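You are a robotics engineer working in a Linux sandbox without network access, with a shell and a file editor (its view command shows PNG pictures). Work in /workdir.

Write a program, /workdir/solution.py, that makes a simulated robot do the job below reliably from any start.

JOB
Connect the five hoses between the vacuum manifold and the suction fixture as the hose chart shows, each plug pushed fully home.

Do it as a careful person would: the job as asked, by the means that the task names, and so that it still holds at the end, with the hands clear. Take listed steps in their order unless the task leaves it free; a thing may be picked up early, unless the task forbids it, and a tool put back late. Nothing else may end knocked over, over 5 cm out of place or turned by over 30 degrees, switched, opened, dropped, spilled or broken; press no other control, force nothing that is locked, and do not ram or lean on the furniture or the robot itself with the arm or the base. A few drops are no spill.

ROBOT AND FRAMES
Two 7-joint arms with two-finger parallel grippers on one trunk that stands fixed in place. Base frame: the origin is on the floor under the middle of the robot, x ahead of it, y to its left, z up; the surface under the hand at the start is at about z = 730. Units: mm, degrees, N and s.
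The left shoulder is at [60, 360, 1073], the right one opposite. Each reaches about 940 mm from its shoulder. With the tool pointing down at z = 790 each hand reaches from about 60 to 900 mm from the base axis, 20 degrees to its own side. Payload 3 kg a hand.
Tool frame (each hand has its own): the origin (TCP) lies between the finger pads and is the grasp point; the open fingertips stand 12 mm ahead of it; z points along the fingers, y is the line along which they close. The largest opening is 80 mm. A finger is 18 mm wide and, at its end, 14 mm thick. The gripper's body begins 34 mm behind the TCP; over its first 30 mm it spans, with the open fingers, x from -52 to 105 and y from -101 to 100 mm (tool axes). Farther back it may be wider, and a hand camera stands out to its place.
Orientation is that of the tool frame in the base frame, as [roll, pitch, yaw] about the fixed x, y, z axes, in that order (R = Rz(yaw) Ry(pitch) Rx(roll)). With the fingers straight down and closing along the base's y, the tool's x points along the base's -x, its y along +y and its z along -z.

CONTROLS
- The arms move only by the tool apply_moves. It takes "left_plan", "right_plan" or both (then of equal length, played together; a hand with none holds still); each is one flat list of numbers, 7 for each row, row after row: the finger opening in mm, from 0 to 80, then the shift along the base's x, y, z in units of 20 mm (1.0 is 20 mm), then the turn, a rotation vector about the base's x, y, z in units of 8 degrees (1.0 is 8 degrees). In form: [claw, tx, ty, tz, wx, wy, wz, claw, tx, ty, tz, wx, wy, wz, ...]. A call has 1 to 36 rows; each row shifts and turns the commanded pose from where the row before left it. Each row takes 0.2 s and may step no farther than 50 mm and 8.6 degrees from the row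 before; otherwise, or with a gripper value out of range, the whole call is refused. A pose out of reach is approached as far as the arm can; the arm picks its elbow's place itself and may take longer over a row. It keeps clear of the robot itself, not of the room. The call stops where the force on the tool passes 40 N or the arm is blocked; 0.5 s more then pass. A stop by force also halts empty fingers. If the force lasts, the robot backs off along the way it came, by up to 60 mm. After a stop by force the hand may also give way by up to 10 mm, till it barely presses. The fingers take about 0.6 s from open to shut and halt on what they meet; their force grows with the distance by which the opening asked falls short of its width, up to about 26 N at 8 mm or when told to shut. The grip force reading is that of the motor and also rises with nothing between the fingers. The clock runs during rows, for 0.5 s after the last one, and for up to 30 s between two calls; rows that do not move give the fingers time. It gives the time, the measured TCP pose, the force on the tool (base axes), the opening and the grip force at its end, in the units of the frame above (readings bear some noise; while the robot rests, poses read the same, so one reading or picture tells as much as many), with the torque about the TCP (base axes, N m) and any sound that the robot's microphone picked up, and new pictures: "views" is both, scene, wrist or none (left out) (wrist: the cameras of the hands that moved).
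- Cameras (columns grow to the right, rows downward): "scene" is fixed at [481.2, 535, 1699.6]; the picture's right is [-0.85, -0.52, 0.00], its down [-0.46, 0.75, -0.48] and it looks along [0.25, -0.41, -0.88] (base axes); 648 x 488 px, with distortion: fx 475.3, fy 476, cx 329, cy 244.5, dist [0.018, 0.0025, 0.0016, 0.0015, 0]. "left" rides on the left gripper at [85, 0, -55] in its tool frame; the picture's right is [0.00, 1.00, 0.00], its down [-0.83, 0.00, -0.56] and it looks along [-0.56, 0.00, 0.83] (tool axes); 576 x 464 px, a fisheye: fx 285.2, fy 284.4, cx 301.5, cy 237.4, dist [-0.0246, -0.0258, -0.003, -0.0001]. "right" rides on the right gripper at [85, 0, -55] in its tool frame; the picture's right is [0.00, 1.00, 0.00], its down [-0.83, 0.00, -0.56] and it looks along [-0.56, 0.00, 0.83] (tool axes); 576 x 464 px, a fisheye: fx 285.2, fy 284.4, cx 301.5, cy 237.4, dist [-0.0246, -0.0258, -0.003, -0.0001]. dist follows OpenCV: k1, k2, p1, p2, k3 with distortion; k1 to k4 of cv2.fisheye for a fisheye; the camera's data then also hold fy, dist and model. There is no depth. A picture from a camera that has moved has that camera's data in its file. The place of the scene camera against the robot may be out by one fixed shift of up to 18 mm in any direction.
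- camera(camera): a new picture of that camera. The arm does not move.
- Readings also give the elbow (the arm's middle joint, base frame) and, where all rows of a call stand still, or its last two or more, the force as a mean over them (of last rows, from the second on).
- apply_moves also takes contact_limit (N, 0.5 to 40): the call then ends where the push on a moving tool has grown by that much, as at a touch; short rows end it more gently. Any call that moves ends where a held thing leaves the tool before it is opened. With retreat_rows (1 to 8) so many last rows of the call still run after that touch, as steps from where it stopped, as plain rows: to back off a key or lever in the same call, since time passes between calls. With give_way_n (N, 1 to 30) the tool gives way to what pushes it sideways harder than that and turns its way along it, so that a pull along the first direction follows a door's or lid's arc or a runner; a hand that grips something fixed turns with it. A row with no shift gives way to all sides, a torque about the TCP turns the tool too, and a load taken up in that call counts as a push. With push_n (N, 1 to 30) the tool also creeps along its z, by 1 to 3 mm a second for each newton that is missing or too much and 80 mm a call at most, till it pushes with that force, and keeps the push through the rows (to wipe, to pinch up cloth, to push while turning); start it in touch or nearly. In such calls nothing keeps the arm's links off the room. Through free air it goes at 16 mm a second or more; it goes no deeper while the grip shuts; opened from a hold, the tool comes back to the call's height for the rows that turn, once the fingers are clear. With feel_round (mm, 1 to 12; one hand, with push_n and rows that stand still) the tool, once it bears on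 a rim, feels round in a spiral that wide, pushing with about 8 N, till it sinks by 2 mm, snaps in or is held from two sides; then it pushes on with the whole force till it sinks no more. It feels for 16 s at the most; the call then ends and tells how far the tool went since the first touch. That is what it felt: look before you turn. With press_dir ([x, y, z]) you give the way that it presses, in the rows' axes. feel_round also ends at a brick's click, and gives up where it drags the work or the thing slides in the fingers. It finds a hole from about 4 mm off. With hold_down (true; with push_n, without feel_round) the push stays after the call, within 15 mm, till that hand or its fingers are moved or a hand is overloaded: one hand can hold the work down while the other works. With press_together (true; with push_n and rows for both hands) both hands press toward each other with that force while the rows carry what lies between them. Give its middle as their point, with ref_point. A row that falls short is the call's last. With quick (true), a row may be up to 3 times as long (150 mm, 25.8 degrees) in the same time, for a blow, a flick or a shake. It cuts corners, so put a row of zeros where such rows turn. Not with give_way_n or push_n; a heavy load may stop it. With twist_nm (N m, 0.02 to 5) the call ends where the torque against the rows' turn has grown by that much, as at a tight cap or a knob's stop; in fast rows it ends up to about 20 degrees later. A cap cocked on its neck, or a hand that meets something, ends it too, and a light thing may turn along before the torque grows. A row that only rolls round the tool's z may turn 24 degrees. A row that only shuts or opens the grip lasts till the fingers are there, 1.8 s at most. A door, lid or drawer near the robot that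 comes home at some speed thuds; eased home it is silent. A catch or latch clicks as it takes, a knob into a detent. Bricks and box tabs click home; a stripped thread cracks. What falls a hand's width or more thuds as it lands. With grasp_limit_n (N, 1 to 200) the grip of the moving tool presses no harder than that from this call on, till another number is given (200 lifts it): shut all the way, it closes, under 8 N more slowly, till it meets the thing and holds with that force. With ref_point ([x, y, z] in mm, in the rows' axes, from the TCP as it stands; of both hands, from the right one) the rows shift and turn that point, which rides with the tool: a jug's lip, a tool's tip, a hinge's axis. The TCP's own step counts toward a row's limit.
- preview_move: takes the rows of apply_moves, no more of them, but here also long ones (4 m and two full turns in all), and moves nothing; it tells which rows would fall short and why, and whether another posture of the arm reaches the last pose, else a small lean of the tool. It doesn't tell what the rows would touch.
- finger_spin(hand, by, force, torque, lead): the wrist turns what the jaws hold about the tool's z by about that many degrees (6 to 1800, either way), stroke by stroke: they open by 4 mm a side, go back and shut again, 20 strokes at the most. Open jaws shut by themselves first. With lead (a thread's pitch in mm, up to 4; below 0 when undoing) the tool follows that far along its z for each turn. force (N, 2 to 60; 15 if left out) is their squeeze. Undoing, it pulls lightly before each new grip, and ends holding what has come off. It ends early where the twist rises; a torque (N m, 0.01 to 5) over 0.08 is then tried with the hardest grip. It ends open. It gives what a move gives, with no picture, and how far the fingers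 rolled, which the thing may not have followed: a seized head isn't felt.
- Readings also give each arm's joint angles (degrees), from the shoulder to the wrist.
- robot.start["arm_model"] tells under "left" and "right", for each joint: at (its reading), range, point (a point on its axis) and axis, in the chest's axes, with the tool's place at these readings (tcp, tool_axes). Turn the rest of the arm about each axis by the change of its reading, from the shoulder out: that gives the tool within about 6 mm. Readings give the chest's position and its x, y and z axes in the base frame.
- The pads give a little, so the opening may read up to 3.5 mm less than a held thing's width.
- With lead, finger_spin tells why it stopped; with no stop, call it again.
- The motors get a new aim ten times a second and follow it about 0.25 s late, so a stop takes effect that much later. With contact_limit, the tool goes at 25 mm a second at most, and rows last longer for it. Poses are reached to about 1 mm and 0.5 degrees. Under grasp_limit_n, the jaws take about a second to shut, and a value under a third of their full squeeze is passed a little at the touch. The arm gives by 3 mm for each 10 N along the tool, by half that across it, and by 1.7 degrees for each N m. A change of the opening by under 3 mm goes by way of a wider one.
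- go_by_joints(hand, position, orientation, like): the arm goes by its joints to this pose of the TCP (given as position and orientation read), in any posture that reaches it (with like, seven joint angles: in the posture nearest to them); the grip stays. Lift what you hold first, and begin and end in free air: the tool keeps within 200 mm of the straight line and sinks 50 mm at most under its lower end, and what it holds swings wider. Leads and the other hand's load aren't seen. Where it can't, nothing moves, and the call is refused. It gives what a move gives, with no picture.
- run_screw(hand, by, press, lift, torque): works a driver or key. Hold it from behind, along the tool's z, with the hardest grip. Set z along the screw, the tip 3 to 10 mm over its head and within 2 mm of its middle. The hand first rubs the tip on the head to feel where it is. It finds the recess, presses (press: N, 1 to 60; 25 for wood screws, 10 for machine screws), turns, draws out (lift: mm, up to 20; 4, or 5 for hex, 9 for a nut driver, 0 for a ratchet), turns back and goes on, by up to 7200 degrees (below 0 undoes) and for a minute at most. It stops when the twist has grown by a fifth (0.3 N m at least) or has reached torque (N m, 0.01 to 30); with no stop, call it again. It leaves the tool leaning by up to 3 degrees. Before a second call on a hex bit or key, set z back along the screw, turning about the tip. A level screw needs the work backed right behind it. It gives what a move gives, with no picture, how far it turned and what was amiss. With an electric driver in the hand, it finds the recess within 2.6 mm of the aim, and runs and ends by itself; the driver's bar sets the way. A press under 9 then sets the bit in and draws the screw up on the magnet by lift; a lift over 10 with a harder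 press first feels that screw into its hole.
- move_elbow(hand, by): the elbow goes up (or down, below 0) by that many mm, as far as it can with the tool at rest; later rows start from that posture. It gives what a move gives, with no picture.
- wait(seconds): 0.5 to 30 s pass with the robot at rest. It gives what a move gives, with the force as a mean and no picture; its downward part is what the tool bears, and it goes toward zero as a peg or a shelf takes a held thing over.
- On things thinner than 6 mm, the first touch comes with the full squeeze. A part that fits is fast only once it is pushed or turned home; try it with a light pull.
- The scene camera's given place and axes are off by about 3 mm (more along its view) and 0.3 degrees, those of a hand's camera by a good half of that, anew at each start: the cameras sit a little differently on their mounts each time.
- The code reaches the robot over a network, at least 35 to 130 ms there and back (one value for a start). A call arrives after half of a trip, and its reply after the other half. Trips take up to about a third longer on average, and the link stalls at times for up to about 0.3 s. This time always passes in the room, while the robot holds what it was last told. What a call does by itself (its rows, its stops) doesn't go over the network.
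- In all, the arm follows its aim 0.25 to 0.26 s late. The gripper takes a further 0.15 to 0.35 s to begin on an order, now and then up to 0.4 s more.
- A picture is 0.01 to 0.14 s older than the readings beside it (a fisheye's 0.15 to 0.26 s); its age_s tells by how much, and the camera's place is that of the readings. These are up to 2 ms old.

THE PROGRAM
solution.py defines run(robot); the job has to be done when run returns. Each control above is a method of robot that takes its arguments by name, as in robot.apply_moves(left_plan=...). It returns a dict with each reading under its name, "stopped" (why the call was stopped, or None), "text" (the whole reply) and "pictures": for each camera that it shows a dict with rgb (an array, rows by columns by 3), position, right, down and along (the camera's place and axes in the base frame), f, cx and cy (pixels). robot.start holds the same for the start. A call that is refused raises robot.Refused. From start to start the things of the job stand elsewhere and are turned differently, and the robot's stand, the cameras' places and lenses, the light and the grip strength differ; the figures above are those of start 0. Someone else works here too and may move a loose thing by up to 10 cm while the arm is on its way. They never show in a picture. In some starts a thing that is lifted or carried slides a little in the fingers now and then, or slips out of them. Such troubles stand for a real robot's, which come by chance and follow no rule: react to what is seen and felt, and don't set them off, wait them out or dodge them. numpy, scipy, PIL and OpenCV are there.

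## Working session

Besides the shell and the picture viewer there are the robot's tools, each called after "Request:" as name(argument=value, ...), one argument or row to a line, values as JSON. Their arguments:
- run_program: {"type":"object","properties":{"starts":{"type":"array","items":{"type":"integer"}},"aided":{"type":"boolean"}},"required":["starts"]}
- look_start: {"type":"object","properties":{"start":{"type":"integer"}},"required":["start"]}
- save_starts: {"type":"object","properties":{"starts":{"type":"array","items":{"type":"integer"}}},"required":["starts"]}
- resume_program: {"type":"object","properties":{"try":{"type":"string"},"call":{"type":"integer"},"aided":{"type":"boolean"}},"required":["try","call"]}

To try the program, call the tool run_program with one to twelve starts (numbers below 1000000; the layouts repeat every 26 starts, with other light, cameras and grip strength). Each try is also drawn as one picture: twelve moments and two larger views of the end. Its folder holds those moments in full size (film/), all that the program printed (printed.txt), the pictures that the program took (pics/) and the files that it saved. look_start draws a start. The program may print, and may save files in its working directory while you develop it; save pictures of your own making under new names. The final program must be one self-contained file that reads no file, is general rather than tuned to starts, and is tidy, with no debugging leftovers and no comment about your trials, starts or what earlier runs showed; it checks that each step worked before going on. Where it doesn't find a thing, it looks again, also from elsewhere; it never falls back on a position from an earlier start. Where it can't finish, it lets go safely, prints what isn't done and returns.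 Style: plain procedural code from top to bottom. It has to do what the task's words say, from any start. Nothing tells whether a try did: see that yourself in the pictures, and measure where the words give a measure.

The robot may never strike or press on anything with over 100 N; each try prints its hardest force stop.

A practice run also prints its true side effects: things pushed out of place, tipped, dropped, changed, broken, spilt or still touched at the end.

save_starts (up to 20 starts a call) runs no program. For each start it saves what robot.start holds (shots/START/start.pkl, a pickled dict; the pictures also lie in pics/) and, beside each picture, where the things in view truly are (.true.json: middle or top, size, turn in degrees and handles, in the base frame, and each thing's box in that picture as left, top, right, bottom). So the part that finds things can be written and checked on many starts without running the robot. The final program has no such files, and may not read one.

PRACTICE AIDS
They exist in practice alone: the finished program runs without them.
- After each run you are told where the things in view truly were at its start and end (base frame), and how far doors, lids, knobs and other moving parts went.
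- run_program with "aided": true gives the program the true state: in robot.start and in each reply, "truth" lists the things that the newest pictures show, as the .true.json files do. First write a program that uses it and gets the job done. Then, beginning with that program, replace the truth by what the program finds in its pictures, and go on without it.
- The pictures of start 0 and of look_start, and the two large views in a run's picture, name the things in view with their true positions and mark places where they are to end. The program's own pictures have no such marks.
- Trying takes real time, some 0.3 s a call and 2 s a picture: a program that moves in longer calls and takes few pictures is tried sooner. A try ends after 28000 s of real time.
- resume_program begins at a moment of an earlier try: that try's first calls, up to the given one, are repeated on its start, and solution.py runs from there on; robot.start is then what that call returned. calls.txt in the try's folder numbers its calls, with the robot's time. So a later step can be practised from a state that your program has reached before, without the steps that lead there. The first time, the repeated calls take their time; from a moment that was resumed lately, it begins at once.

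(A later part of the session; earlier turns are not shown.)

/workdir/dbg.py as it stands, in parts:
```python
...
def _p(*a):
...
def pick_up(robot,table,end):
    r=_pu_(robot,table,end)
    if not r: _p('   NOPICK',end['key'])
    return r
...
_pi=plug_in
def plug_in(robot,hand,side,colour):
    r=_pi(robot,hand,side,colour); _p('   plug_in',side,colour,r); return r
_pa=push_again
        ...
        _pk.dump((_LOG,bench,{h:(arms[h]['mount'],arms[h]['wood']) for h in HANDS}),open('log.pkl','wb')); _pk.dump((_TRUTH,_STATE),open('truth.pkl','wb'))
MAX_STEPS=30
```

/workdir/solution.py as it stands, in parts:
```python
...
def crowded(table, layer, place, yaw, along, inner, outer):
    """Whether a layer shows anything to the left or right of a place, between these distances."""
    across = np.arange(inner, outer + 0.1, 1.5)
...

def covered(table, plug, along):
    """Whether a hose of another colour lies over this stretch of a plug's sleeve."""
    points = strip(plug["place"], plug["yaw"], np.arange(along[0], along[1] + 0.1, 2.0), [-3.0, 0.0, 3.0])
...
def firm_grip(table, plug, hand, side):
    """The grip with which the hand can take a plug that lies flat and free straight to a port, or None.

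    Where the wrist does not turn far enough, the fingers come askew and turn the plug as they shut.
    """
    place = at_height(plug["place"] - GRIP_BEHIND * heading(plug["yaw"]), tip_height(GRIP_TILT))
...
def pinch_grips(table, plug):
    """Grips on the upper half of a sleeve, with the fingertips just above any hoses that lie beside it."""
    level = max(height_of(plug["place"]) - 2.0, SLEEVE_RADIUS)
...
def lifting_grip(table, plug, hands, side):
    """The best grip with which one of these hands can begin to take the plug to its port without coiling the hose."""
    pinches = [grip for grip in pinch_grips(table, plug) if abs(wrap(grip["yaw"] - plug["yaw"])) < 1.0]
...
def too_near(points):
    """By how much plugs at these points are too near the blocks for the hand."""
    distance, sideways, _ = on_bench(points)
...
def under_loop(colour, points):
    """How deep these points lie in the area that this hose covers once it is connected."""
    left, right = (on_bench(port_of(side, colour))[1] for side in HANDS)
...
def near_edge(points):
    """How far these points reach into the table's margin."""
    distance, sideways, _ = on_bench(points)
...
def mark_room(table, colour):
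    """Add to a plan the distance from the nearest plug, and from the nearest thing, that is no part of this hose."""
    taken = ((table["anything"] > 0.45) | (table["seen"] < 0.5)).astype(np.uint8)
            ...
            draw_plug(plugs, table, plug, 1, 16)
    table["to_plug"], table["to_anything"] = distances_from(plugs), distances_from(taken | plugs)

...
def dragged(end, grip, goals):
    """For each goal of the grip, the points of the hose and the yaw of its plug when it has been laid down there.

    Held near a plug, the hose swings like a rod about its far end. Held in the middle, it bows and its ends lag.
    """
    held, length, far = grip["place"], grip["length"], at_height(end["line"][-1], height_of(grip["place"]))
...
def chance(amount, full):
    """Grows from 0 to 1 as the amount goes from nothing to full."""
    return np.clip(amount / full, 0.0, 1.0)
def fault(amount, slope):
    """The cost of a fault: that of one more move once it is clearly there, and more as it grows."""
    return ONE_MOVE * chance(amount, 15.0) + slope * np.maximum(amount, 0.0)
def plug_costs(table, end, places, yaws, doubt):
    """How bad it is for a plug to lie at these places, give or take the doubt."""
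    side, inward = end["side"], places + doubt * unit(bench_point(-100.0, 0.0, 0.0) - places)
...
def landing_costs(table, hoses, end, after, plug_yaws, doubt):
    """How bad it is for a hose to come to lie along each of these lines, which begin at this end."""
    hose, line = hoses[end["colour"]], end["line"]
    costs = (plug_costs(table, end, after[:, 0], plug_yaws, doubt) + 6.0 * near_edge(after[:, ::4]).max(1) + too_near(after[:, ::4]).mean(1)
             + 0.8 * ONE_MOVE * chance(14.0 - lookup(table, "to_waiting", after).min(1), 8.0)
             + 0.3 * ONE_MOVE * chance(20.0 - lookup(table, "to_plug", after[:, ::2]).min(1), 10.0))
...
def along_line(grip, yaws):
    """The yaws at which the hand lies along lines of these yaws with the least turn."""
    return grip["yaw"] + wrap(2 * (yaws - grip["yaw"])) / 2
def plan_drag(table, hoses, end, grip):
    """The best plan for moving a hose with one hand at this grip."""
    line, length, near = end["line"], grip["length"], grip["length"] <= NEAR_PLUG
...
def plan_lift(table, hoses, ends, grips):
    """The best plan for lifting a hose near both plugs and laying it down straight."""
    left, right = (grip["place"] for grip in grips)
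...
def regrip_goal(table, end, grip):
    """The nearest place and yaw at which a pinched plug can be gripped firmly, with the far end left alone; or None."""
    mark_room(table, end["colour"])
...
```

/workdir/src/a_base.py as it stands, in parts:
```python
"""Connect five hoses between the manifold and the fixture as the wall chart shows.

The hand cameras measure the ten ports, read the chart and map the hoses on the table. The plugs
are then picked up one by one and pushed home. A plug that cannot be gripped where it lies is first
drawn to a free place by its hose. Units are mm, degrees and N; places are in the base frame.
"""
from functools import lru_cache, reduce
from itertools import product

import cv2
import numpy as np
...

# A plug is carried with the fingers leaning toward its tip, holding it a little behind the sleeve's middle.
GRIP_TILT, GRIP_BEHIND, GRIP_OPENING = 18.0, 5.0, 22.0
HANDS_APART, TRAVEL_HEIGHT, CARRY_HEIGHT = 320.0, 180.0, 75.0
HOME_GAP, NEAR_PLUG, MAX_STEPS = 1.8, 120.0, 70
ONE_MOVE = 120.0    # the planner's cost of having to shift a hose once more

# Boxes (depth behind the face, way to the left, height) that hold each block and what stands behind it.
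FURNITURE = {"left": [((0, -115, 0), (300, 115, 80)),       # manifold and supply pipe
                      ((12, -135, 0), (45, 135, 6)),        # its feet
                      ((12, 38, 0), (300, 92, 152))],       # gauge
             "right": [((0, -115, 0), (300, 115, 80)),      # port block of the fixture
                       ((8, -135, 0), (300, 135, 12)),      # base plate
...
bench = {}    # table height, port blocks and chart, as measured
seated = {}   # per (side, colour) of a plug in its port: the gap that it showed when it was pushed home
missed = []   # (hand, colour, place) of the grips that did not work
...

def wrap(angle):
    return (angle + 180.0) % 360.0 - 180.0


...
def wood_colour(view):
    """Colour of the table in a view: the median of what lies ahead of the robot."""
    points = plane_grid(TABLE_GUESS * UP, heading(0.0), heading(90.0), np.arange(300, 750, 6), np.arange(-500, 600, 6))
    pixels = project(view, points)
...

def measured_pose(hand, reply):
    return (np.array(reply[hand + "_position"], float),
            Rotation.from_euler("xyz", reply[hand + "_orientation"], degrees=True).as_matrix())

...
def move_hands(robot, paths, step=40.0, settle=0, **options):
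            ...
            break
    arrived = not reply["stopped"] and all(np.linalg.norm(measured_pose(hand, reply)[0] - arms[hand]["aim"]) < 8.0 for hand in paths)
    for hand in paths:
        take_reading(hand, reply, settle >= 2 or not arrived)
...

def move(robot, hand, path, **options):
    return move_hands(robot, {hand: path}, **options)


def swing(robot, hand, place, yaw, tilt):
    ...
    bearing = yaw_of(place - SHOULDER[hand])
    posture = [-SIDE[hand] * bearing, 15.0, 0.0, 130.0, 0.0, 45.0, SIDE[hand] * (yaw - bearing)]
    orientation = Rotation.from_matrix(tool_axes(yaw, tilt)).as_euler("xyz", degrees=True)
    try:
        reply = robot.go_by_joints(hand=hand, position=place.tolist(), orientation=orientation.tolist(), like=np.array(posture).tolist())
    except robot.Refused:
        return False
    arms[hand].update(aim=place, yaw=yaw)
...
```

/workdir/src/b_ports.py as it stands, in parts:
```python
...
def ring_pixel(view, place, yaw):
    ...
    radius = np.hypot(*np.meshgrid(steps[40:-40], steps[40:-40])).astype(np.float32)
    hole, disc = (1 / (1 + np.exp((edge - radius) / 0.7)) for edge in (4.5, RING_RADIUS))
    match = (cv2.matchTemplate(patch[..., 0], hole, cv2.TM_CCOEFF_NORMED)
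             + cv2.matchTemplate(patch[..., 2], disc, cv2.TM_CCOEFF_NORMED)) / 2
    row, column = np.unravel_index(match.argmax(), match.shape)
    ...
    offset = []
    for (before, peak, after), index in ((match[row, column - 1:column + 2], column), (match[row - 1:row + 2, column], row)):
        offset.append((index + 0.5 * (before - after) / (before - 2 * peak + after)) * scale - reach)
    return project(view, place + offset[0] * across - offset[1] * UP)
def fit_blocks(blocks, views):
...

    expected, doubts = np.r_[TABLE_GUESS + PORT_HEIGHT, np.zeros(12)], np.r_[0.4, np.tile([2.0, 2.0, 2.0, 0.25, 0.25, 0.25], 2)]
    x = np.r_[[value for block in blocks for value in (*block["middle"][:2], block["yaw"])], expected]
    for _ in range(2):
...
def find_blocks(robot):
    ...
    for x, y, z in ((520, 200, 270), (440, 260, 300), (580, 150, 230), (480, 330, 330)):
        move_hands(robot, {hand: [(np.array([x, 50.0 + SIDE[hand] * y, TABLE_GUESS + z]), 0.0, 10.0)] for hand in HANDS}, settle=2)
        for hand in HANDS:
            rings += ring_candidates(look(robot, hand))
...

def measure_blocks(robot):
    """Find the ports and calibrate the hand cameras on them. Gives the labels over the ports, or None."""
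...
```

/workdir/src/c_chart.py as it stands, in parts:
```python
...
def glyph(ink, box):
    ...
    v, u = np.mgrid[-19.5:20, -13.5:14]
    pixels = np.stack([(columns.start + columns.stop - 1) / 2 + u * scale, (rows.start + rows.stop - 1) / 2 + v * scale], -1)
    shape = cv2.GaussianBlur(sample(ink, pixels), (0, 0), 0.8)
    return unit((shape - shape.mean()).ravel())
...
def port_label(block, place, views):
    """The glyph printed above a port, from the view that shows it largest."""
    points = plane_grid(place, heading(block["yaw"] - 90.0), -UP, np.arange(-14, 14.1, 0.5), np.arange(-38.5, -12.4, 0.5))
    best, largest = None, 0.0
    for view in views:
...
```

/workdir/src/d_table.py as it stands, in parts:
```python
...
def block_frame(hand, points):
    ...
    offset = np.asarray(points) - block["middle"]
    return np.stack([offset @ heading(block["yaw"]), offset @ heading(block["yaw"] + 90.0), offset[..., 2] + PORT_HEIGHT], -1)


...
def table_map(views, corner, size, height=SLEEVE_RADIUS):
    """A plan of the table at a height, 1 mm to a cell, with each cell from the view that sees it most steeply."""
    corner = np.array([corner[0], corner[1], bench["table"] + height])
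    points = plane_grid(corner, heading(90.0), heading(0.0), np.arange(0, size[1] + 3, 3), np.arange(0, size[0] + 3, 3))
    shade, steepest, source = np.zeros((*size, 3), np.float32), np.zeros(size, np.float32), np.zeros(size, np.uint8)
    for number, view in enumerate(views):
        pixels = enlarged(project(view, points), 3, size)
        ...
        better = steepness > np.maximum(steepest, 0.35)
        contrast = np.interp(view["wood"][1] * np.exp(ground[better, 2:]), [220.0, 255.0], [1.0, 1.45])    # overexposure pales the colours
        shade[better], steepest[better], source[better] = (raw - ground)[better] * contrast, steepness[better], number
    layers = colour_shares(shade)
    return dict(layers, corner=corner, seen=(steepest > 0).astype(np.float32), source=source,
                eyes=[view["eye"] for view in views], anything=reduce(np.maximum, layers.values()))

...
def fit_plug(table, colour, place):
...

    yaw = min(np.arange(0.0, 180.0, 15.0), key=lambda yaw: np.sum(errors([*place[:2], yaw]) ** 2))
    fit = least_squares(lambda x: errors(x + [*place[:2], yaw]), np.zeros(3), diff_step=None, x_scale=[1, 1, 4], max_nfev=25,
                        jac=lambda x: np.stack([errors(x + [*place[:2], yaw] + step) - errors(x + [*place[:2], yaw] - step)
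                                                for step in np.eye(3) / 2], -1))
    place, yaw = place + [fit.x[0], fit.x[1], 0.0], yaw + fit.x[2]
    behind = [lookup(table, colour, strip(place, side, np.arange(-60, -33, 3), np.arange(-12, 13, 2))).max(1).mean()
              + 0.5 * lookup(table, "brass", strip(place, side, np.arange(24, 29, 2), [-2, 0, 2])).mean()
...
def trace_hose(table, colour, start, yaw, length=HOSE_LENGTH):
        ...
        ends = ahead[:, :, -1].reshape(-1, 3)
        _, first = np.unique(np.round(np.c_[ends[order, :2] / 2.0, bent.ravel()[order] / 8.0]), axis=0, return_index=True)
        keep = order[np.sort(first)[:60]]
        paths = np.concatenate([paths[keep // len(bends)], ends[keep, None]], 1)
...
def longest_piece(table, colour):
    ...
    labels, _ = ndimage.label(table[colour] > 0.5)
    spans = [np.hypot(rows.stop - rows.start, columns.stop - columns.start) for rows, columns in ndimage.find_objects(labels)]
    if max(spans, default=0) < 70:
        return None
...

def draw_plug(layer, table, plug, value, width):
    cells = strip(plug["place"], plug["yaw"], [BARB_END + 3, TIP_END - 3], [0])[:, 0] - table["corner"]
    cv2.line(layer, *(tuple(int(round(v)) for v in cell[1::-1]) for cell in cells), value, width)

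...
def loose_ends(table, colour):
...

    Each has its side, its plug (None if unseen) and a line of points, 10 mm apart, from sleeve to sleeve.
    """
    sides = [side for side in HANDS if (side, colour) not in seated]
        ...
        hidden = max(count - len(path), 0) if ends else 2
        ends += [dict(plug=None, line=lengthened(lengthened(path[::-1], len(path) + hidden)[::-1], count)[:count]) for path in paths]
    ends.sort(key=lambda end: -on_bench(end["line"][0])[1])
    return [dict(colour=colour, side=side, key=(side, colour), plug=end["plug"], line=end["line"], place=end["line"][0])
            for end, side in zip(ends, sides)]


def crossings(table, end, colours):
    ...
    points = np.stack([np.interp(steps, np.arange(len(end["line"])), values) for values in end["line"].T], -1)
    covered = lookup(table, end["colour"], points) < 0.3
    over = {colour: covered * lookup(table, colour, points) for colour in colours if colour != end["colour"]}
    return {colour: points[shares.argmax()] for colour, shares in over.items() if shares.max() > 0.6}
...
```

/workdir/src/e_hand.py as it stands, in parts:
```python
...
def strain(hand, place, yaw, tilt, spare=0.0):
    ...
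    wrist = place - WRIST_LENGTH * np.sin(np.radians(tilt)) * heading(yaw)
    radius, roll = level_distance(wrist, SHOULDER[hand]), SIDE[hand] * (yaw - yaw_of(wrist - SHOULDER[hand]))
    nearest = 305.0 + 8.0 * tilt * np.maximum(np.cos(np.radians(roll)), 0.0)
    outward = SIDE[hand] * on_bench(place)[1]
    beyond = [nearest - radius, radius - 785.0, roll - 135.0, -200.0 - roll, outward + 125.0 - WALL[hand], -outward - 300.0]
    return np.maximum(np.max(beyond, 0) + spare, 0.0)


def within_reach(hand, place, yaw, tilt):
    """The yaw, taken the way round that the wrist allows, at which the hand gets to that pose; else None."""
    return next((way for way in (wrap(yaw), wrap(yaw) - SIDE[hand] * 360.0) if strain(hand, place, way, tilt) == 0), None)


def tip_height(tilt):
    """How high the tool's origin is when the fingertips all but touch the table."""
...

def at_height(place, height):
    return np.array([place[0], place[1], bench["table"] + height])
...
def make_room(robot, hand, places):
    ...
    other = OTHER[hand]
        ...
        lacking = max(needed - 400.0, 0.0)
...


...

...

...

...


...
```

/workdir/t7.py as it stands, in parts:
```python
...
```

```bash
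cd /workdir && python3 - <<'E'
from ed import *
# ---- a_base
cut('a_base.py','"""Connect five hoses','from functools','''"""Connect five hoses between the manifold and the fixture as the wall chart shows.

The hand cameras measure the ten ports, read the chart and map the hoses on the table. Each hose is then taken up
by both plugs, which are pushed home one after the other. A hose whose plugs cannot be gripped where they lie is
first laid in a free place. After every step the table is mapped anew and the plugs in the ports are checked.

Units are mm, degrees and N; places are in the base frame. "left" and "right" name the hands and also the port
blocks that they serve: the manifold on the left, the fixture on the right.
"""
''')
cut('a_base.py','# A plug is carried with','# Boxes (depth','''# A plug is carried with the fingers leaning toward its tip, holding it a little behind the sleeve's middle.
GRIP_TILT, GRIP_BEHIND, GRIP_OPENING = 18.0, 5.0, 22.0
SLEEVE_WIDTHS = (12.0, 17.5)    # openings at which the fingers hold a sleeve
ON_TABLE, OVER_HOSE = 1.6, 7.0    # heights of fingertips that just clear the table, and a hose on it
HANDS_APART, TRAVEL_HEIGHT, CARRY_HEIGHT = 320.0, 180.0, 75.0
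HOME_GAP = 1.8    # a sleeve that stands farther off the face is not home
NEAR_PLUG = 120.0    # up to this far along its hose, a grip still steers the plug
ONE_MOVE = 120.0    # the planner's cost of having to shift a hose once more
MAX_STEPS = 70

''')
sub('a_base.py','''    points = plane_grid(TABLE_GUESS * UP, heading(0.0), heading(90.0), np.arange(300, 750, 6), np.arange(-500, 600, 6))''','''    points = plane_grid(TABLE_GUESS * UP, heading(0.0), heading(90.0), np.arange(300, 750, 6), np.arange(-500, 600, 6))''')
sub('a_base.py','''    arrived = not reply["stopped"] and all(np.linalg.norm(measured_pose(hand, reply)[0] - arms[hand]["aim"]) < 8.0 for hand in paths)
''','''    misses = [np.linalg.norm(measured_pose(hand, reply)[0] - arms[hand]["aim"]) for hand in paths]
    arrived = not reply["stopped"] and max(misses) < 8.0
''')
sub('a_base.py','''    posture = [-SIDE[hand] * bearing, 15.0, 0.0, 130.0, 0.0, 45.0, SIDE[hand] * (yaw - bearing)]
''','''    posture = np.array([-SIDE[hand] * bearing, 15.0, 0.0, 130.0, 0.0, 45.0, SIDE[hand] * (yaw - bearing)])
''')
sub('a_base.py','''        reply = robot.go_by_joints(hand=hand, position=place.tolist(), orientation=orientation.tolist(), like=np.array(posture).tolist())
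''','''        reply = robot.go_by_joints(hand=hand, position=place.tolist(), orientation=orientation.tolist(),
                                   like=posture.tolist())
''')
sub('a_base.py','''def wrap(angle):
''','''def wrap(angle):
    """The same angle between -180 and 180."""
''')
sub('a_base.py','''def measured_pose(hand, reply):
''','''def measured_pose(hand, reply):
    """The hand's position and axes in a reply."""
''')
sub('a_base.py','''def move(robot, hand, path, **options):
''','''def move(robot, hand, path, **options):
    """move_hands for one hand."""
''')
# ---- b_ports
sub('b_ports.py','''    for (before, peak, after), index in ((match[row, column - 1:column + 2], column), (match[row - 1:row + 2, column], row)):
''','''    for scores, index in ((match[row], column), (match[:, column], row)):
        before, peak, after = scores[index - 1:index + 2]
''')
sub('b_ports.py','''    hole, disc = (1 /''','''    hole, ring = (1 /''')
sub('b_ports.py','''patch[..., 2], disc,''','''patch[..., 2], ring,''')
sub('b_ports.py','''    expected, doubts = np.r_[TABLE_GUESS + PORT_HEIGHT, np.zeros(12)], np.r_[0.4, np.tile([2.0, 2.0, 2.0, 0.25, 0.25, 0.25], 2)]
''','''    expected = np.r_[TABLE_GUESS + PORT_HEIGHT, np.zeros(12)]
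    doubts = np.r_[0.4, np.tile([2.0, 2.0, 2.0, 0.25, 0.25, 0.25], 2)]
''')
sub('b_ports.py','''        move_hands(robot, {hand: [(np.array([x, 50.0 + SIDE[hand] * y, TABLE_GUESS + z]), 0.0, 10.0)] for hand in HANDS}, settle=2)
''','''        paths = {hand: [(np.array([x, 50.0 + SIDE[hand] * y, TABLE_GUESS + z]), 0.0, 10.0)] for hand in HANDS}
        move_hands(robot, paths, settle=2)
''')
cut('b_ports.py','def measure_blocks',None,'''def ring_views(robot, blocks, higher):
    """(hand, view) pairs that show each block's rings to its hand from four sides."""
    poses = ((-20, 30, 65, 85), (45, 10, 110, 115), (0, -20, 70, 115), (-45, 15, 130, 110))
    views = []
    for hand, block, other_block in zip(HANDS, blocks, blocks[::-1]):
        move(robot, OTHER[hand], [(other_block["middle"] + [-150.0, -SIDE[hand] * 200.0, 280.0], 0.0, 0.0)])
        for turn, tilt, distance, height in poses:
            yaw = block["yaw"] + SIDE[hand] * turn
            place = block["middle"] - distance * heading(yaw) + (height + higher) * UP
            move(robot, hand, [(place, yaw, tilt)], settle=3)
            views.append((hand, look(robot, hand)))
    return views


def measure_blocks(robot):
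    """Find the ports and calibrate the hand cameras on them. Gives the labels over the ports, or None."""
    blocks = find_blocks(robot)
    if not blocks:
        return None
    views = []
    for higher in (0.0, 25.0, 55.0):
        views += ring_views(robot, blocks, higher)
        error = fit_blocks(blocks, views)
        if error is not None and error < 0.8:
            corrected = [remount(view, arms[hand]["mount"]) for hand, view in views]
            labels = {side: [port_label(bench[side], place, corrected) for place in port_places(bench[side])]
                      for side in HANDS}
            if all(label is not None for side in HANDS for label in labels[side]):
                return labels
    return None
''')
# ---- c_chart
sub('c_chart.py','''    pixels = np.stack([(columns.start + columns.stop - 1) / 2 + u * scale, (rows.start + rows.stop - 1) / 2 + v * scale], -1)
    shape = cv2.GaussianBlur(sample(ink, pixels), (0, 0), 0.8)''','''    middle = np.array([columns.start + columns.stop - 1, rows.start + rows.stop - 1]) / 2
    shape = cv2.GaussianBlur(sample(ink, middle + scale * np.stack([u, v], -1)), (0, 0), 0.8)''')
sub('c_chart.py','''    points = plane_grid(place, heading(block["yaw"] - 90.0), -UP, np.arange(-14, 14.1, 0.5), np.arange(-38.5, -12.4, 0.5))
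''','''    across = heading(block["yaw"] - 90.0)
    points = plane_grid(place, across, -UP, np.arange(-14, 14.1, 0.5), np.arange(-38.5, -12.4, 0.5))
''')
# ---- d_table
sub('d_table.py','''    return np.stack([offset @ heading(block["yaw"]), offset @ heading(block["yaw"] + 90.0), offset[..., 2] + PORT_HEIGHT], -1)
''','''    return offset @ np.array([heading(block["yaw"]), heading(block["yaw"] + 90.0), UP]).T + PORT_HEIGHT * UP
''')
sub('d_table.py','''        contrast = np.interp(view["wood"][1] * np.exp(ground[better, 2:]), [220.0, 255.0], [1.0, 1.45])    # overexposure pales the colours
        shade[better], steepest[better], source[better] = (raw - ground)[better] * contrast, steepness[better], number
''','''        brightness = view["wood"][1] * np.exp(ground[better, 2:])    # near 255, all colours come out paler
        shade[better] = (raw - ground)[better] * np.interp(brightness, [220.0, 255.0], [1.0, 1.45])
        steepest[better], source[better] = steepness[better], number
''')
sub('d_table.py','''    """A plan of the table at a height, 1 mm to a cell, with each cell from the view that sees it most steeply."""
''','''    """A plan of the table at a height, 1 mm to a cell, with each cell from the view that sees it most steeply.

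    Its layers tell how much of each colour, and of anything at all, a cell shows, and whether it is seen.
    """
''')
sub('d_table.py','''    yaw = min(np.arange(0.0, 180.0, 15.0), key=lambda yaw: np.sum(errors([*place[:2], yaw]) ** 2))
    fit = least_squares(lambda x: errors(x + [*place[:2], yaw]), np.zeros(3), diff_step=None, x_scale=[1, 1, 4], max_nfev=25,
                        jac=lambda x: np.stack([errors(x + [*place[:2], yaw] + step) - errors(x + [*place[:2], yaw] - step)
                                                for step in np.eye(3) / 2], -1))
    place, yaw = place + [fit.x[0], fit.x[1], 0.0], yaw + fit.x[2]
''','''    def slopes(x):
        return np.stack([errors(x + step) - errors(x - step) for step in np.eye(3) / 2], -1)

    guess = min((np.r_[place[:2], yaw] for yaw in range(0, 180, 15)), key=lambda x: np.sum(errors(x) ** 2))
    fit = least_squares(lambda x: errors(guess + x), np.zeros(3), lambda x: slopes(guess + x),
                        x_scale=[1, 1, 4], max_nfev=25)
    place, yaw = place + [fit.x[0], fit.x[1], 0.0], guess[2] + fit.x[2]
''')
sub('d_table.py','''        _, first = np.unique(np.round(np.c_[ends[order, :2] / 2.0, bent.ravel()[order] / 8.0]), axis=0, return_index=True)
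''','''        cells = np.round(np.c_[ends[order, :2] / 2.0, bent.ravel()[order] / 8.0])
        _, first = np.unique(cells, axis=0, return_index=True)
''')
sub('d_table.py','''    spans = [np.hypot(rows.stop - rows.start, columns.stop - columns.start) for rows, columns in ndimage.find_objects(labels)]
''','''    spans = [np.hypot(*labels[box].shape) for box in ndimage.find_objects(labels)]
''')
sub('d_table.py','''        ends += [dict(plug=None, line=lengthened(lengthened(path[::-1], len(path) + hidden)[::-1], count)[:count]) for path in paths]
''','''        paths = [lengthened(path[::-1], len(path) + hidden)[::-1] for path in paths]
        ends += [dict(plug=None, line=lengthened(path, count)[:count]) for path in paths]
''')
sub('d_table.py','''    Each has its side, its plug (None if unseen) and a line of points, 10 mm apart, from sleeve to sleeve.
''','''    Each has its side, its plug (None if unseen) and a line of points, 10 mm apart, from this sleeve to the other.
''')
sub('d_table.py','''    return [dict(colour=colour, side=side, key=(side, colour), plug=end["plug"], line=end["line"], place=end["line"][0])
            for end, side in zip(ends, sides)]
''','''    return [dict(colour=colour, side=side, plug=end["plug"], line=end["line"], place=end["line"][0],
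                 port=port_of(side, colour), anchor=port_of(OTHER[side], colour) if len(sides) == 1 else None)
            for end, side in zip(ends, sides)]
''')
sub('d_table.py','''    Each has its side, its plug (None if unseen) and a line of points, 10 mm apart, from this sleeve to the other.
''','''    Each has its side and port, its plug (None if unseen), a line of points 10 mm apart from this sleeve to the
    other, and as its anchor the port in which the other end is seated (else None).
''')
sub('d_table.py','''def draw_plug(layer, table, plug, value, width):
''','''def draw_plug(layer, table, plug, value, width):
    """Paint a plug into a layer of the plan."""
''')
sub('d_table.py','''    covered = lookup(table, end["colour"], points) < 0.3
    over = {colour: covered * lookup''','''    hidden = lookup(table, end["colour"], points) < 0.3
    over = {colour: hidden * lookup''')
# ---- e_hand
sub('e_hand.py','''    radius, roll = level_distance(wrist, SHOULDER[hand]), SIDE[hand] * (yaw - yaw_of(wrist - SHOULDER[hand]))
''','''    radius, roll = level_distance(wrist, SHOULDER[hand]), SIDE[hand] * (yaw - yaw_of(wrist - SHOULDER[hand]))
''')
sub('e_hand.py','''    beyond = [nearest - radius, radius - 785.0, roll - 135.0, -200.0 - roll, outward + 125.0 - WALL[hand], -outward - 300.0]
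''','''    beyond = [nearest - radius, radius - 785.0, roll - 135.0, -200.0 - roll,
              outward + 125.0 - WALL[hand], -300.0 - outward]
''')
sub('e_hand.py','''    return next((way for way in (wrap(yaw), wrap(yaw) - SIDE[hand] * 360.0) if strain(hand, place, way, tilt) == 0), None)
''','''    ways = (wrap(yaw), wrap(yaw) - SIDE[hand] * 360.0)
    return next((way for way in ways if strain(hand, place, way, tilt) == 0), None)
''')
cut('e_hand.py','def tip_height','def at_height','''def tool_height(tilt, tips=ON_TABLE):
    """How high the tool's origin is over the table when the fingertips are so high."""
    return 12.0 * np.cos(np.radians(tilt)) + 9.0 * abs(np.sin(np.radians(tilt))) + tips


''')
sub('e_hand.py','''        travel(robot, {other: (bench_point(200.0 + lacking / 2, SIDE[other] * (needed + 20.0 - lacking), 330.0 + lacking), bench["yaw"], 0.0)})
''','''        aside = bench_point(200.0 + lacking / 2, SIDE[other] * (needed + 20.0 - lacking), 330.0 + lacking)
        travel(robot, {other: (aside, bench["yaw"], 0.0)})
''')
sub('e_hand.py','''    """Draw the other hand aside, if it is empty and this one is to work at these places."""''','''    """If the other hand is empty, draw it aside, or up and back, so that this one can work at these places."""''')
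sub('e_hand.py','''def survey_pose(hand, variant=0):
''','''def survey_pose(hand, variant=0):
    """One of the poses from which a hand's camera overlooks its half of the table."""
''')
sub('e_hand.py','''    """For each (side, colour) with its plug in the port, how far that stands off the face, seen from straight above."""
    travel(robot, {hand: (bench_point(2 * SLEEVE_HALF + 1.0, SIDE[hand] * 185.0, TRAVEL_HEIGHT), bench["yaw"] + SIDE[hand] * 90.0, 0.0)
                   for hand in HANDS}, settle=3)
''','''    """For each (side, colour) with its plug in the port, how far that stands off the face, seen from straight above."""
    places = {hand: bench_point(2 * SLEEVE_HALF + 1.0, SIDE[hand] * 185.0, TRAVEL_HEIGHT) for hand in HANDS}
    travel(robot, {hand: (places[hand], bench["yaw"] + SIDE[hand] * 90.0, 0.0) for hand in HANDS}, settle=3)
''')
sub('e_hand.py','''    places = min(pairs, key=lambda pair: sum(strain(hand, place, yaw, 0.0) + 100.0 * (clearance(place, yaw, 0.0) < 10.0) for place in pair))
''','''    places = min(pairs, key=lambda pair: sum(strain(hand, place, yaw, 0.0) + 100.0 * (clearance(place, yaw, 0.0) < 10.0)
                                             for place in pair))
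''')
sub('e_hand.py','''def near_map(views, place, height=SLEEVE_RADIUS):
''','''def near_map(views, place, height=SLEEVE_RADIUS):
    """A small plan around a place."""
''')
E
cat > src/f_plan.py <<'E'

# ---------------------------------------------------------------- choosing grips
# A grip names the hand, its place, yaw, tilt and opening, the widths at which the shut fingers hold the right
# thing, and the length along the hose from the middle of the sleeve.

def crowded(table, layer, place, yaw, along, inner, outer):
    """Whether a layer shows anything to the left or right of a place, between these distances."""
    across = np.arange(inner, outer + 0.1, 1.5)
    points = strip(place, yaw, np.arange(along[0], along[1] + 0.1, 2.0), np.r_[across, -across])
    return (lookup(table, layer, points) > 0.45).sum() > 2


def covered(table, plug, along):
    """Whether a hose of another colour lies over this stretch of a plug's sleeve."""
    points = strip(plug["place"], plug["yaw"], np.arange(along[0], along[1] + 0.1, 2.0), [-3.0, 0.0, 3.0])
    own = lookup(table, plug["colour"], points)
    return any((lookup(table, colour, points) > own + 0.3).sum() > 2 for colour in COLOURS)


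def connected_colours():
    return {colour for _, colour in seated}


def has_missed(hand, colour, place):
    """Whether this hand has already tried in vain to grip the hose about there."""
    return any(miss[:2] == (hand, colour) and level_distance(miss[2], place) < 22.0 for miss in missed)


def firm_grip(table, plug, hand, side):
    """The grip with which the hand can take a plug that lies flat and free straight to a port, or None.

    Where the wrist does not turn far enough, the fingers come askew and turn the plug as they shut.
    """
    place = at_height(plug["place"] - GRIP_BEHIND * heading(plug["yaw"]), tool_height(GRIP_TILT))
    raised = height_of(plug["place"]) > SLEEVE_RADIUS + 4.5
    if raised or covered(table, plug, (-12, 12)) or has_missed(hand, plug["colour"], place):
        return None
    for askew in (0.0, 10.0, 20.0):
        yaw = within_reach(hand, place, plug["yaw"] - SIDE[side] * askew, GRIP_TILT)
        opening = GRIP_OPENING + 0.35 * askew
        if (yaw is not None and clearance(place, yaw, GRIP_TILT, opening) > 4.0
                and not crowded(table, "anything", place, yaw, (-9, 13), opening / 2 + 1.5, opening / 2 + 15.5)):
            return dict(hand=hand, place=place, yaw=yaw, tilt=GRIP_TILT, opening=opening,
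                        widths=SLEEVE_WIDTHS, length=GRIP_BEHIND)
    return None


def upright_grips(table, colour, place, yaw, opening, **details):
    """The grips with which upright fingers can straddle a line clear of the connected hoses, the handiest first."""
    if any(crowded(table, other, place, yaw, (-14, 14), 0.0, opening / 2 + 19.0)
           for other in connected_colours() - {colour}):
        return []
    grips = []
    for way in (yaw, yaw + 180.0):
        room = clearance(place, way, 0.0, opening)
        for hand in HANDS:
            reached = within_reach(hand, place, way, 0.0)
            if room > 4.0 and reached is not None and not has_missed(hand, colour, place):
                awkward = (0.2 * abs(reached) + 1.5 * strain(hand, place, reached, 0.0, 25.0)
                           - 0.3 * SIDE[hand] * np.clip(on_bench(place)[1], -150, 150) - min(room, 15.0))
                grips.append(dict(details, hand=hand, place=place, yaw=reached, tilt=0.0, opening=opening,
                                  awkward=awkward))
    return sorted(grips, key=lambda grip: grip["awkward"])


def pinch_grips(table, plug):
    """Grips on the upper half of a sleeve, with the fingertips just above any hoses that lie beside it."""
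    level = max(height_of(plug["place"]) - 2.0, SLEEVE_RADIUS)
    for behind in (0.0, 6.0, -6.0, 10.0):
        place = plug["place"] - behind * heading(plug["yaw"])
        beside = (place, plug["yaw"], (-10, 10), 12.0, GRIP_OPENING / 2 + 15.0)
        if (level < 20.0 and crowded(table, "bulky", *beside)) or covered(table, plug, (-behind - 6, -behind + 6)):
            continue
        for tips in [OVER_HOSE] if crowded(table, "anything", *beside) else [ON_TABLE, OVER_HOSE]:
            place = at_height(place, tool_height(0.0, max(tips, level - 3.5)))
            grips = upright_grips(table, plug["colour"], place, plug["yaw"], GRIP_OPENING,
                                  widths=(11.0, SLEEVE_WIDTHS[1]), length=behind, shared=False)
            if grips:
                return grips
    return []


def lifting_grip(table, plug, hands, side):
    """The best grip with which one of these hands can begin to take the plug to its port without coiling the hose."""
    pinches = [grip for grip in pinch_grips(table, plug) if abs(wrap(grip["yaw"] - plug["yaw"])) < 1.0]
    for hand in hands:
        for grip in [firm_grip(table, plug, hand, side)] + pinches:
            if grip and grip["hand"] == hand and SIDE[side] * grip["yaw"] > -60.0:
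                return grip
    return None


def straddles(table, colour, spot, yaw, length):
    """Grips on a hose at a spot where the fingers have room. A shared one takes in a loose hose beside it."""
    stances = ((0.0, 20.0), (4.0, 28.0), (-4.0, 28.0), (9.0, 38.0), (-9.0, 38.0))
    for (aside, opening), askew in product(stances, (0.0, 15.0, -15.0)):
        place = at_height(spot + aside * heading(yaw + 90.0), max(tool_height(0.0), height_of(spot) - 2.0))
        around, half = (place, yaw + askew, (-11, 11)), opening / 2
        if crowded(table, "anything", *around, half - 1.0, half + 15.0) or crowded(table, "bulky", *around, 0.0, half):
            continue
        shared = any(crowded(table, other, *around, 0.0, half) for other in COLOURS if other != colour)
        grips = upright_grips(table, colour, place, yaw + askew, opening,
                              widths=(2.5, 14.0), length=length, shared=shared, spot=spot)
        if grips:
            return grips
    return []


def hose_grips(table, end):
    """Grips along this end's part of a hose, 30 mm apart where they hold it alone."""
    line, grips, last = end["line"], [], -np.inf
    for i in range(4, 30 if end["anchor"] is None else 36):
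        yaw = yaw_of(line[i - 2] - line[i + 2])
        visible = lookup(table, end["colour"], strip(line[i], yaw, [-8, 0, 8], [-2, 0, 2])).max(1).min() > 0.5
        if visible and i >= last + 3:
            found = straddles(table, end["colour"], line[i - 1:i + 2].mean(0), yaw, 10.0 * i)[:2]
            grips += found
            if found and not found[0]["shared"]:
                last = i
    return grips


# ---------------------------------------------------------------- choosing where to lay a hose
# A plan is a cost and a list of moves. A move is (end, grip, goal, yaw): where that grip is to be laid down.

def too_near(points):
    """By how much plugs at these points are too near the blocks for the hand."""
    distance, sideways, _ = on_bench(points)
    return np.clip(np.minimum(135.0 - distance, 360.0 - np.abs(sideways)), 0.0, None)


def under_loop(colour, points):
    """How deep these points lie in the area that this hose covers once it is connected."""
    left, right = (on_bench(port_of(side, colour))[1] for side in HANDS)
    distance, sideways, _ = on_bench(points)
    across = np.abs(2 * sideways - left - right) / (left - right + 110.0)
    return 250.0 * np.clip(1 - np.cbrt((np.maximum(distance, 0.0) / 250.0) ** 3 + across ** 3), 0.0, None)


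def near_edge(points):
    """How far these points reach into the table's margin."""
    distance, sideways, _ = on_bench(points)
    return np.clip(np.maximum(distance - 385.0, np.maximum(-460.0 - sideways, sideways - 500.0)), 0.0, None)


def distances_from(taken):
    """For each cell the distance from the nearest one that is taken."""
    return cv2.distanceTransform(1 - taken.astype(np.uint8), cv2.DIST_L2, 3)


def mark_room(table, colour):
    """Add to a plan the distance from the nearest plug, and from the nearest thing, that is no part of this hose."""
    taken = ((table["anything"] > 0.45) | (table["seen"] < 0.5)).astype(np.uint8)
    taken[cv2.dilate(table[colour], disc(7)) > 0.4] = 0
    plugs = np.zeros_like(taken)
    for plug in sum(table["plugs"].values(), []):
        if plug["colour"] == colour:
            draw_plug(taken, table, plug, 0, 20)
        else:
            draw_plug(plugs, table, plug, 1, 16)
    table["to_plug"], table["to_anything"] = distances_from(plugs), distances_from(taken | plugs)


def mark_waiting(table, hoses, colour, waiting):
    """Add to a plan what this hose is to stay off: the hoses that wait to be handled, and the connected loops.

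    The last of those that wait is the next to be connected. Loops that come later count for less.
    """
    taken = np.zeros(table["seen"].shape, bool)
    for other in set(waiting) - {colour} - set(hoses[colour]["under"]):
        taken |= table[other] > 0.6
    table["to_waiting"] = distances_from(taken)
    table["loops"] = dict.fromkeys(hoses if colour != waiting[-1] else [], 0.4)
    table["loops"].update(dict.fromkeys(connected_colours() | {waiting[-1]}, 1.2))
    table["loops"].pop(colour, None)


def room_for_plug(table, layer, places, yaws):
    """The least value of a distance layer along plugs at these places."""
    return lookup(table, layer, strip(places, yaws, [-20.0, -7.0, 6.0, 19.0], [0.0])).min((-2, -1))


def dragged(end, grip, goals):
    """For each goal of the grip, the points of the hose and the yaw of its plug when it has been laid down there.

    Held near a plug, the hose swings like a rod about its far end. Held in the middle, it bows and its ends lag.
    """
    held, length, anchored = grip["place"], grip["length"], end["anchor"] is not None
    far = at_height(end["anchor"] if anchored else end["line"][-1], height_of(held))
    ways = []
    for tip, reach in ((at_height(end["place"], height_of(held)), length), (far, SPAN - length)):
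        axis = unit(tip - held)
        aside = goals - held - np.outer((goals - held) @ axis, axis)
        way = tip - goals + aside * np.interp(reach, [150, 190, 260, 340, 420], [1.0, 0.5, 0.38, 0.12, -0.1])
        extent = np.clip(np.linalg.norm(way, axis=1, keepdims=True), level_distance(tip, held), reach)
        ways.append(unit(way) * extent / max(reach, 1.0))
    if anchored:
        ways[1] = (far - goals) / (SPAN - length)
    if length <= NEAR_PLUG:
        chord = yaw_of(-ways[1])
        ways[0] = heading(chord + anchored * 0.5 * wrap(chord - bench["yaw"] - 180.0))
    along = (10.0 * np.arange(len(end["line"])) - length)[:, None]
    after = goals[:, None] + np.maximum(-along, 0.0) * ways[0][:, None] + np.maximum(along, 0.0) * ways[1][:, None]
    return after, yaw_of(ways[0])


def chance(amount, full):
    """Grows from 0 to 1 as the amount goes from nothing to full."""
    return np.clip(amount / full, 0.0, 1.0)


def fault(amount, slope):
    """The cost of a fault: that of one more move once it is clearly there, and more as it grows."""
    return ONE_MOVE * chance(amount, 15.0) + slope * np.maximum(amount, 0.0)


def plug_costs(table, end, places, yaws, doubt):
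    """How bad it is for a plug to lie at these places, give or take the doubt."""
    side, inward = end["side"], places + doubt * unit(bench_point(-100.0, 0.0, 0.0) - places)
    yaws = wrap(yaws - SIDE[side] * 90.0) + SIDE[side] * 90.0
    hemmed = chance(too_near(places), 60.0)
    crowding = chance(30.0 + doubt - room_for_plug(table, "to_anything", places, yaws), 15.0 + doubt)
    jostling = chance(28.0 + doubt - room_for_plug(table, "to_plug", places, yaws), 2.0 * doubt)
    stuck = (end["grip"] is None) * chance(55.0 - level_distance(places, end["place"]), 30.0)
    looped = reduce(np.maximum, [weight * fault(under_loop(colour, inward), 0.8)
                                 for colour, weight in table["loops"].items()], 0.0)
    return (ONE_MOVE * (2.0 * hemmed + 0.4 * crowding + np.maximum(jostling, stuck)) + fault(too_near(inward), 2.5)
            + looped + fault(strain(side, places, yaws - SIDE[side] * 10.0, GRIP_TILT, doubt / 2), 1.0))


def landing_costs(table, hoses, end, after, plug_yaws, doubt):
    """How bad it is for a hose to come to lie along each of these lines, which begin at this end."""
    hose, line = hoses[end["colour"]], end["line"]
    costs = (plug_costs(table, end, after[:, 0], plug_yaws, doubt)
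             + 6.0 * near_edge(after[:, ::4]).max(1) + too_near(after[:, ::4]).mean(1)
             + 0.8 * ONE_MOVE * chance(14.0 - lookup(table, "to_waiting", after).min(1), 8.0)
             + 0.3 * ONE_MOVE * chance(20.0 - lookup(table, "to_plug", after[:, ::2]).min(1), 10.0))
    for far_end in [other for other in hose["ends"] if other is not end]:
        apart = SIDE[end["side"]] * (on_bench(after[:, 0])[1] - on_bench(after[:, -1])[1])
        costs += plug_costs(table, far_end, after[:, -1], yaw_of(after[:, -1] - after[:, -3]), doubt)
        costs += fault(HANDS_APART + 30.0 - apart, 1.0)
    for colour, place in hose["under"].items():    # a hose on top goes along, perhaps toward the table's edge
        i = level_distance(line, place).argmin()
        outward = 1.5 * np.maximum(on_bench(after[:, i])[0] - on_bench(line[i])[0], 0.0)
        outermost = on_bench(hoses[colour]["ends"][0]["line"])[0].max()
        costs += 0.7 * level_distance(after[:, i], line[i]) + 4.0 * np.clip(outermost + outward - 440.0, 0.0, outward)
    return costs


def grip_cost(grip):
    """How much worse a grip is than a handy one on the sleeve."""
    on_hose = grip["length"] > SLEEVE_HALF
    return 0.3 * min(grip["length"], 150.0) + 20.0 * on_hose + 150.0 * grip["shared"] + grip["awkward"]


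def cheapest(costs, moves, tries):
    """The best plan that the arms can carry out, or None. Each move comes with one goal and yaw for each cost.

    The more often a hose has been tried, the farther it has to go.
    """
    farthest = np.max([level_distance(goals, grip["place"]) for _, grip, goals, _ in moves], 0)
    costs[farthest < min(25.0 + 10.0 * tries, 80.0)] = np.inf
    for _, grip, goals, yaws in moves:
        costs[strain(grip["hand"], goals, yaws, 0.0, 3.0) > 0] = np.inf
    for i in np.argsort(costs)[:min(np.isfinite(costs).sum(), 200)]:
        if all(clearance(goals[i], yaws[i], 0.0, 30.0) > 8.0 for _, _, goals, yaws in moves):
            return (costs[i] + np.mean([grip_cost(grip) for _, grip, _, _ in moves]),
                    [(end, grip, goals[i], yaws[i]) for end, grip, goals, yaws in moves])
    return None


def along_line(grip, yaws):
    """The yaws at which the hand lies along lines of these yaws with the least turn."""
    return grip["yaw"] + wrap(2 * (yaws - grip["yaw"])) / 2


def level_grid(middle, ahead, aside):
    """A list of places, so far ahead of the middle and so far to its left."""
    return plane_grid(middle, heading(0.0), heading(90.0), ahead, aside).reshape(-1, 3)


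def plan_drag(table, hoses, end, grip):
    """The best plan for moving a hose with one hand at this grip."""
    held, near = grip["place"], grip["length"] <= NEAR_PLUG
    steps = np.arange(-240.0, 241.0, 12.0) * (1.0 if near else 1.2)
    goals = level_grid(held, steps, steps)
    after, plug_yaws = dragged(end, grip, goals)
    travelled = level_distance(goals, held)
    pushed = sum(np.maximum(level_distance(held, tip) - level_distance(goals, tip), 0.0)
                 for tip in end["line"][[-1] if near else [0, -1]])
    costs = (0.2 * travelled + travelled ** 2 / 600.0 + 3.0 * pushed
             + landing_costs(table, hoses, end, after, plug_yaws, 14.0 if near else 30.0))
    if end["anchor"] is not None:
        costs[level_distance(goals, end["anchor"]) > SPAN - grip["length"] - 70.0] = np.inf
    yaws = along_line(grip, plug_yaws) if near else np.full(len(goals), grip["yaw"])
    return cheapest(costs, [(end, grip, goals, yaws)], hoses[end["colour"]]["tries"])


def plan_lift(table, hoses, ends, grips):
    """The best plan for lifting a hose near both plugs and laying it down straight."""
    left, right = (grip["place"] for grip in grips)
    free_length = SPAN - sum(grip["length"] + 18.0 * (grip["length"] > SLEEVE_HALF) for grip in grips)
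    apart = max(level_distance(left, right), free_length - 14.0)
    steps, slants = np.arange(-250.0, 251.0, 10.0), np.arange(-24.0, 24.1, 6.0)
    middles = level_grid((left + right) / 2, steps[::2], steps)
    middles, slants = np.tile(middles, (len(slants), 1)), np.repeat(slants, len(middles))
    yaws = bench["yaw"] + 90.0 + slants
    goals = [middles + SIDE[hand] * apart / 2 * heading(yaws) for hand in HANDS]
    along = np.linspace(grips[0]["length"], -apart - grips[1]["length"], len(ends[0]["line"]))
    after = goals[0][:, None] + along[:, None] * heading(yaws)[:, None]
    costs = (0.15 * (level_distance(goals[0], left) + level_distance(goals[1], right)) + 0.5 * np.abs(slants)
             + landing_costs(table, hoses, ends[0], after, yaws, 8.0))
    moves = [(end, grip, places, along_line(grip, yaws)) for end, grip, places in zip(ends, grips, goals)]
    return cheapest(costs, moves, hoses[ends[0]["colour"]]["tries"])


def plan_shift(table, hoses, colour, waiting):
    """The best plan for bringing a hose to a better place with one hand or with both, or None."""
    mark_room(table, colour)
    mark_waiting(table, hoses, colour, waiting)
    ends, plans, pair = hoses[colour]["ends"], [], []
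    for end in ends:
        grips = hose_grips(table, end) + (pinch_grips(table, end["plug"])[:2] if end["plug"] else [])
        plans += [plan_drag(table, hoses, end, grip) for grip in grips]
        near = [grip for grip in grips
                if grip["hand"] == end["side"] and grip["length"] <= NEAR_PLUG and not grip["shared"]]
        pair += sorted(near, key=grip_cost)[:1]
    if len(pair) == 2 and on_bench(pair[0]["place"])[1] - on_bench(pair[1]["place"])[1] > HANDS_APART:
        plans.append(plan_lift(table, hoses, ends, pair))
    return min(filter(None, plans), key=lambda plan: plan[0], default=None)


def regrip_goal(table, end, grip):
    """The nearest place and yaw at which a pinched plug can be gripped firmly, with the far end left alone; or None."""
    mark_room(table, end["colour"])
    steps, held, far = np.arange(-120.0, 121.0, 6.0), grip["place"], end["line"][-1]
    goals = np.tile(level_grid(held, steps, steps), (2, 1))
    turns = np.repeat([0.0, -SIDE[end["side"]] * 20.0], len(steps) ** 2)
    yaws = grip["yaw"] + wrap(yaw_of(goals - far) - yaw_of(held - far)) + turns
    room = room_for_plug(table, "to_anything", goals, yaws)
    stretch = level_distance(goals, far) - level_distance(held, far)
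    costs = (level_distance(goals, held) + np.abs(turns) + 4.0 * np.abs(stretch)
             + 4.0 * np.maximum(40.0 - room, 0.0) + 5.0 * near_edge(goals))
    costs[(room < 28.0) | (stretch > 10.0) | (strain(grip["hand"], goals, yaws, GRIP_TILT) > 0)] = np.inf
    for i in np.argsort(costs)[:min(np.isfinite(costs).sum(), 300)]:
        if clearance(at_height(goals[i], tool_height(GRIP_TILT)), yaws[i], GRIP_TILT) > 8.0:
            return goals[i], yaws[i]
    return None
E
cat > src/g_act.py <<'E'

# ---------------------------------------------------------------- handling

def let_go(robot, hand):
    """Open the fingers and rise straight up, opening them wider on the way so that no hose stays caught."""
    set_opening(robot, hand, max(arms[hand]["opening"], 25.0))
    shift(robot, hand, 30.0 * UP, step=16.0)
    arms[hand]["opening"] = 50.0
    shift(robot, hand, max(TRAVEL_HEIGHT - height_of(arms[hand]["aim"]), 0.0) * UP)


def lower(robot, hand, place, yaw, tilt):
    """Bring the hand down to a pose, the last of the way slowly and no farther than a light touch."""
    move(robot, hand, [(place + 26.0 * UP, yaw, tilt)], step=25.0, settle=2)
    move(robot, hand, [(place, yaw, tilt)], step=3.0, contact_limit=6.0)


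def shut_on(robot, hand, widths):
    """Shut the fingers. True if they stop between these widths."""
    return widths[0] < set_opening(robot, hand, 0.0) < widths[1]


def take(robot, grip):
    """Lower the fingers round the thing and shut them. True if they hold something of its width."""
    hand, place, pose = grip["hand"], grip["place"], (grip["yaw"], grip["tilt"])
    arms[hand]["opening"] = grip["opening"]
    if move(robot, hand, [(at_height(place, 140.0), *pose)]):
        lower(robot, hand, place, *pose)
        if arms[hand]["at"][2] < place[2] + 3.0 and shut_on(robot, hand, grip["widths"]):
            return True
    let_go(robot, hand)
    return False


def carry(robot, goals, height, **options):
    """Lift what the hands hold and take it over their (place, yaw) goals, turning only away from the blocks.

    True if they got there and still hold it. A hand that has lost its hold rises out of the way.
    """
    def away(place):
        distance, sideways, _ = on_bench(place)
        return bench_point(max(distance, 115.0), sideways, height)

    paths = {}
    for hand, (goal, yaw) in goals.items():
        start, start_yaw, tilt = arms[hand]["aim"], arms[hand]["yaw"], arms[hand]["tilt"]
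        paths[hand] = [(at_height(start, height), start_yaw, tilt), (away(start), start_yaw, tilt),
                       (away(goal), yaw, tilt), (at_height(goal, height), yaw, tilt)]
    arrived = move_hands(robot, paths, step=25.0, **options)
    empty = [hand for hand in goals if not holding(hand)]
    for hand in empty:
        let_go(robot, hand)
    return arrived and not empty


def set_down(robot, hands):
    """Lay down what these hands still hold, where it is, and let go."""
    hands = [hand for hand in hands if holding(hand)]
    for hand in hands:
        arm = arms[hand]
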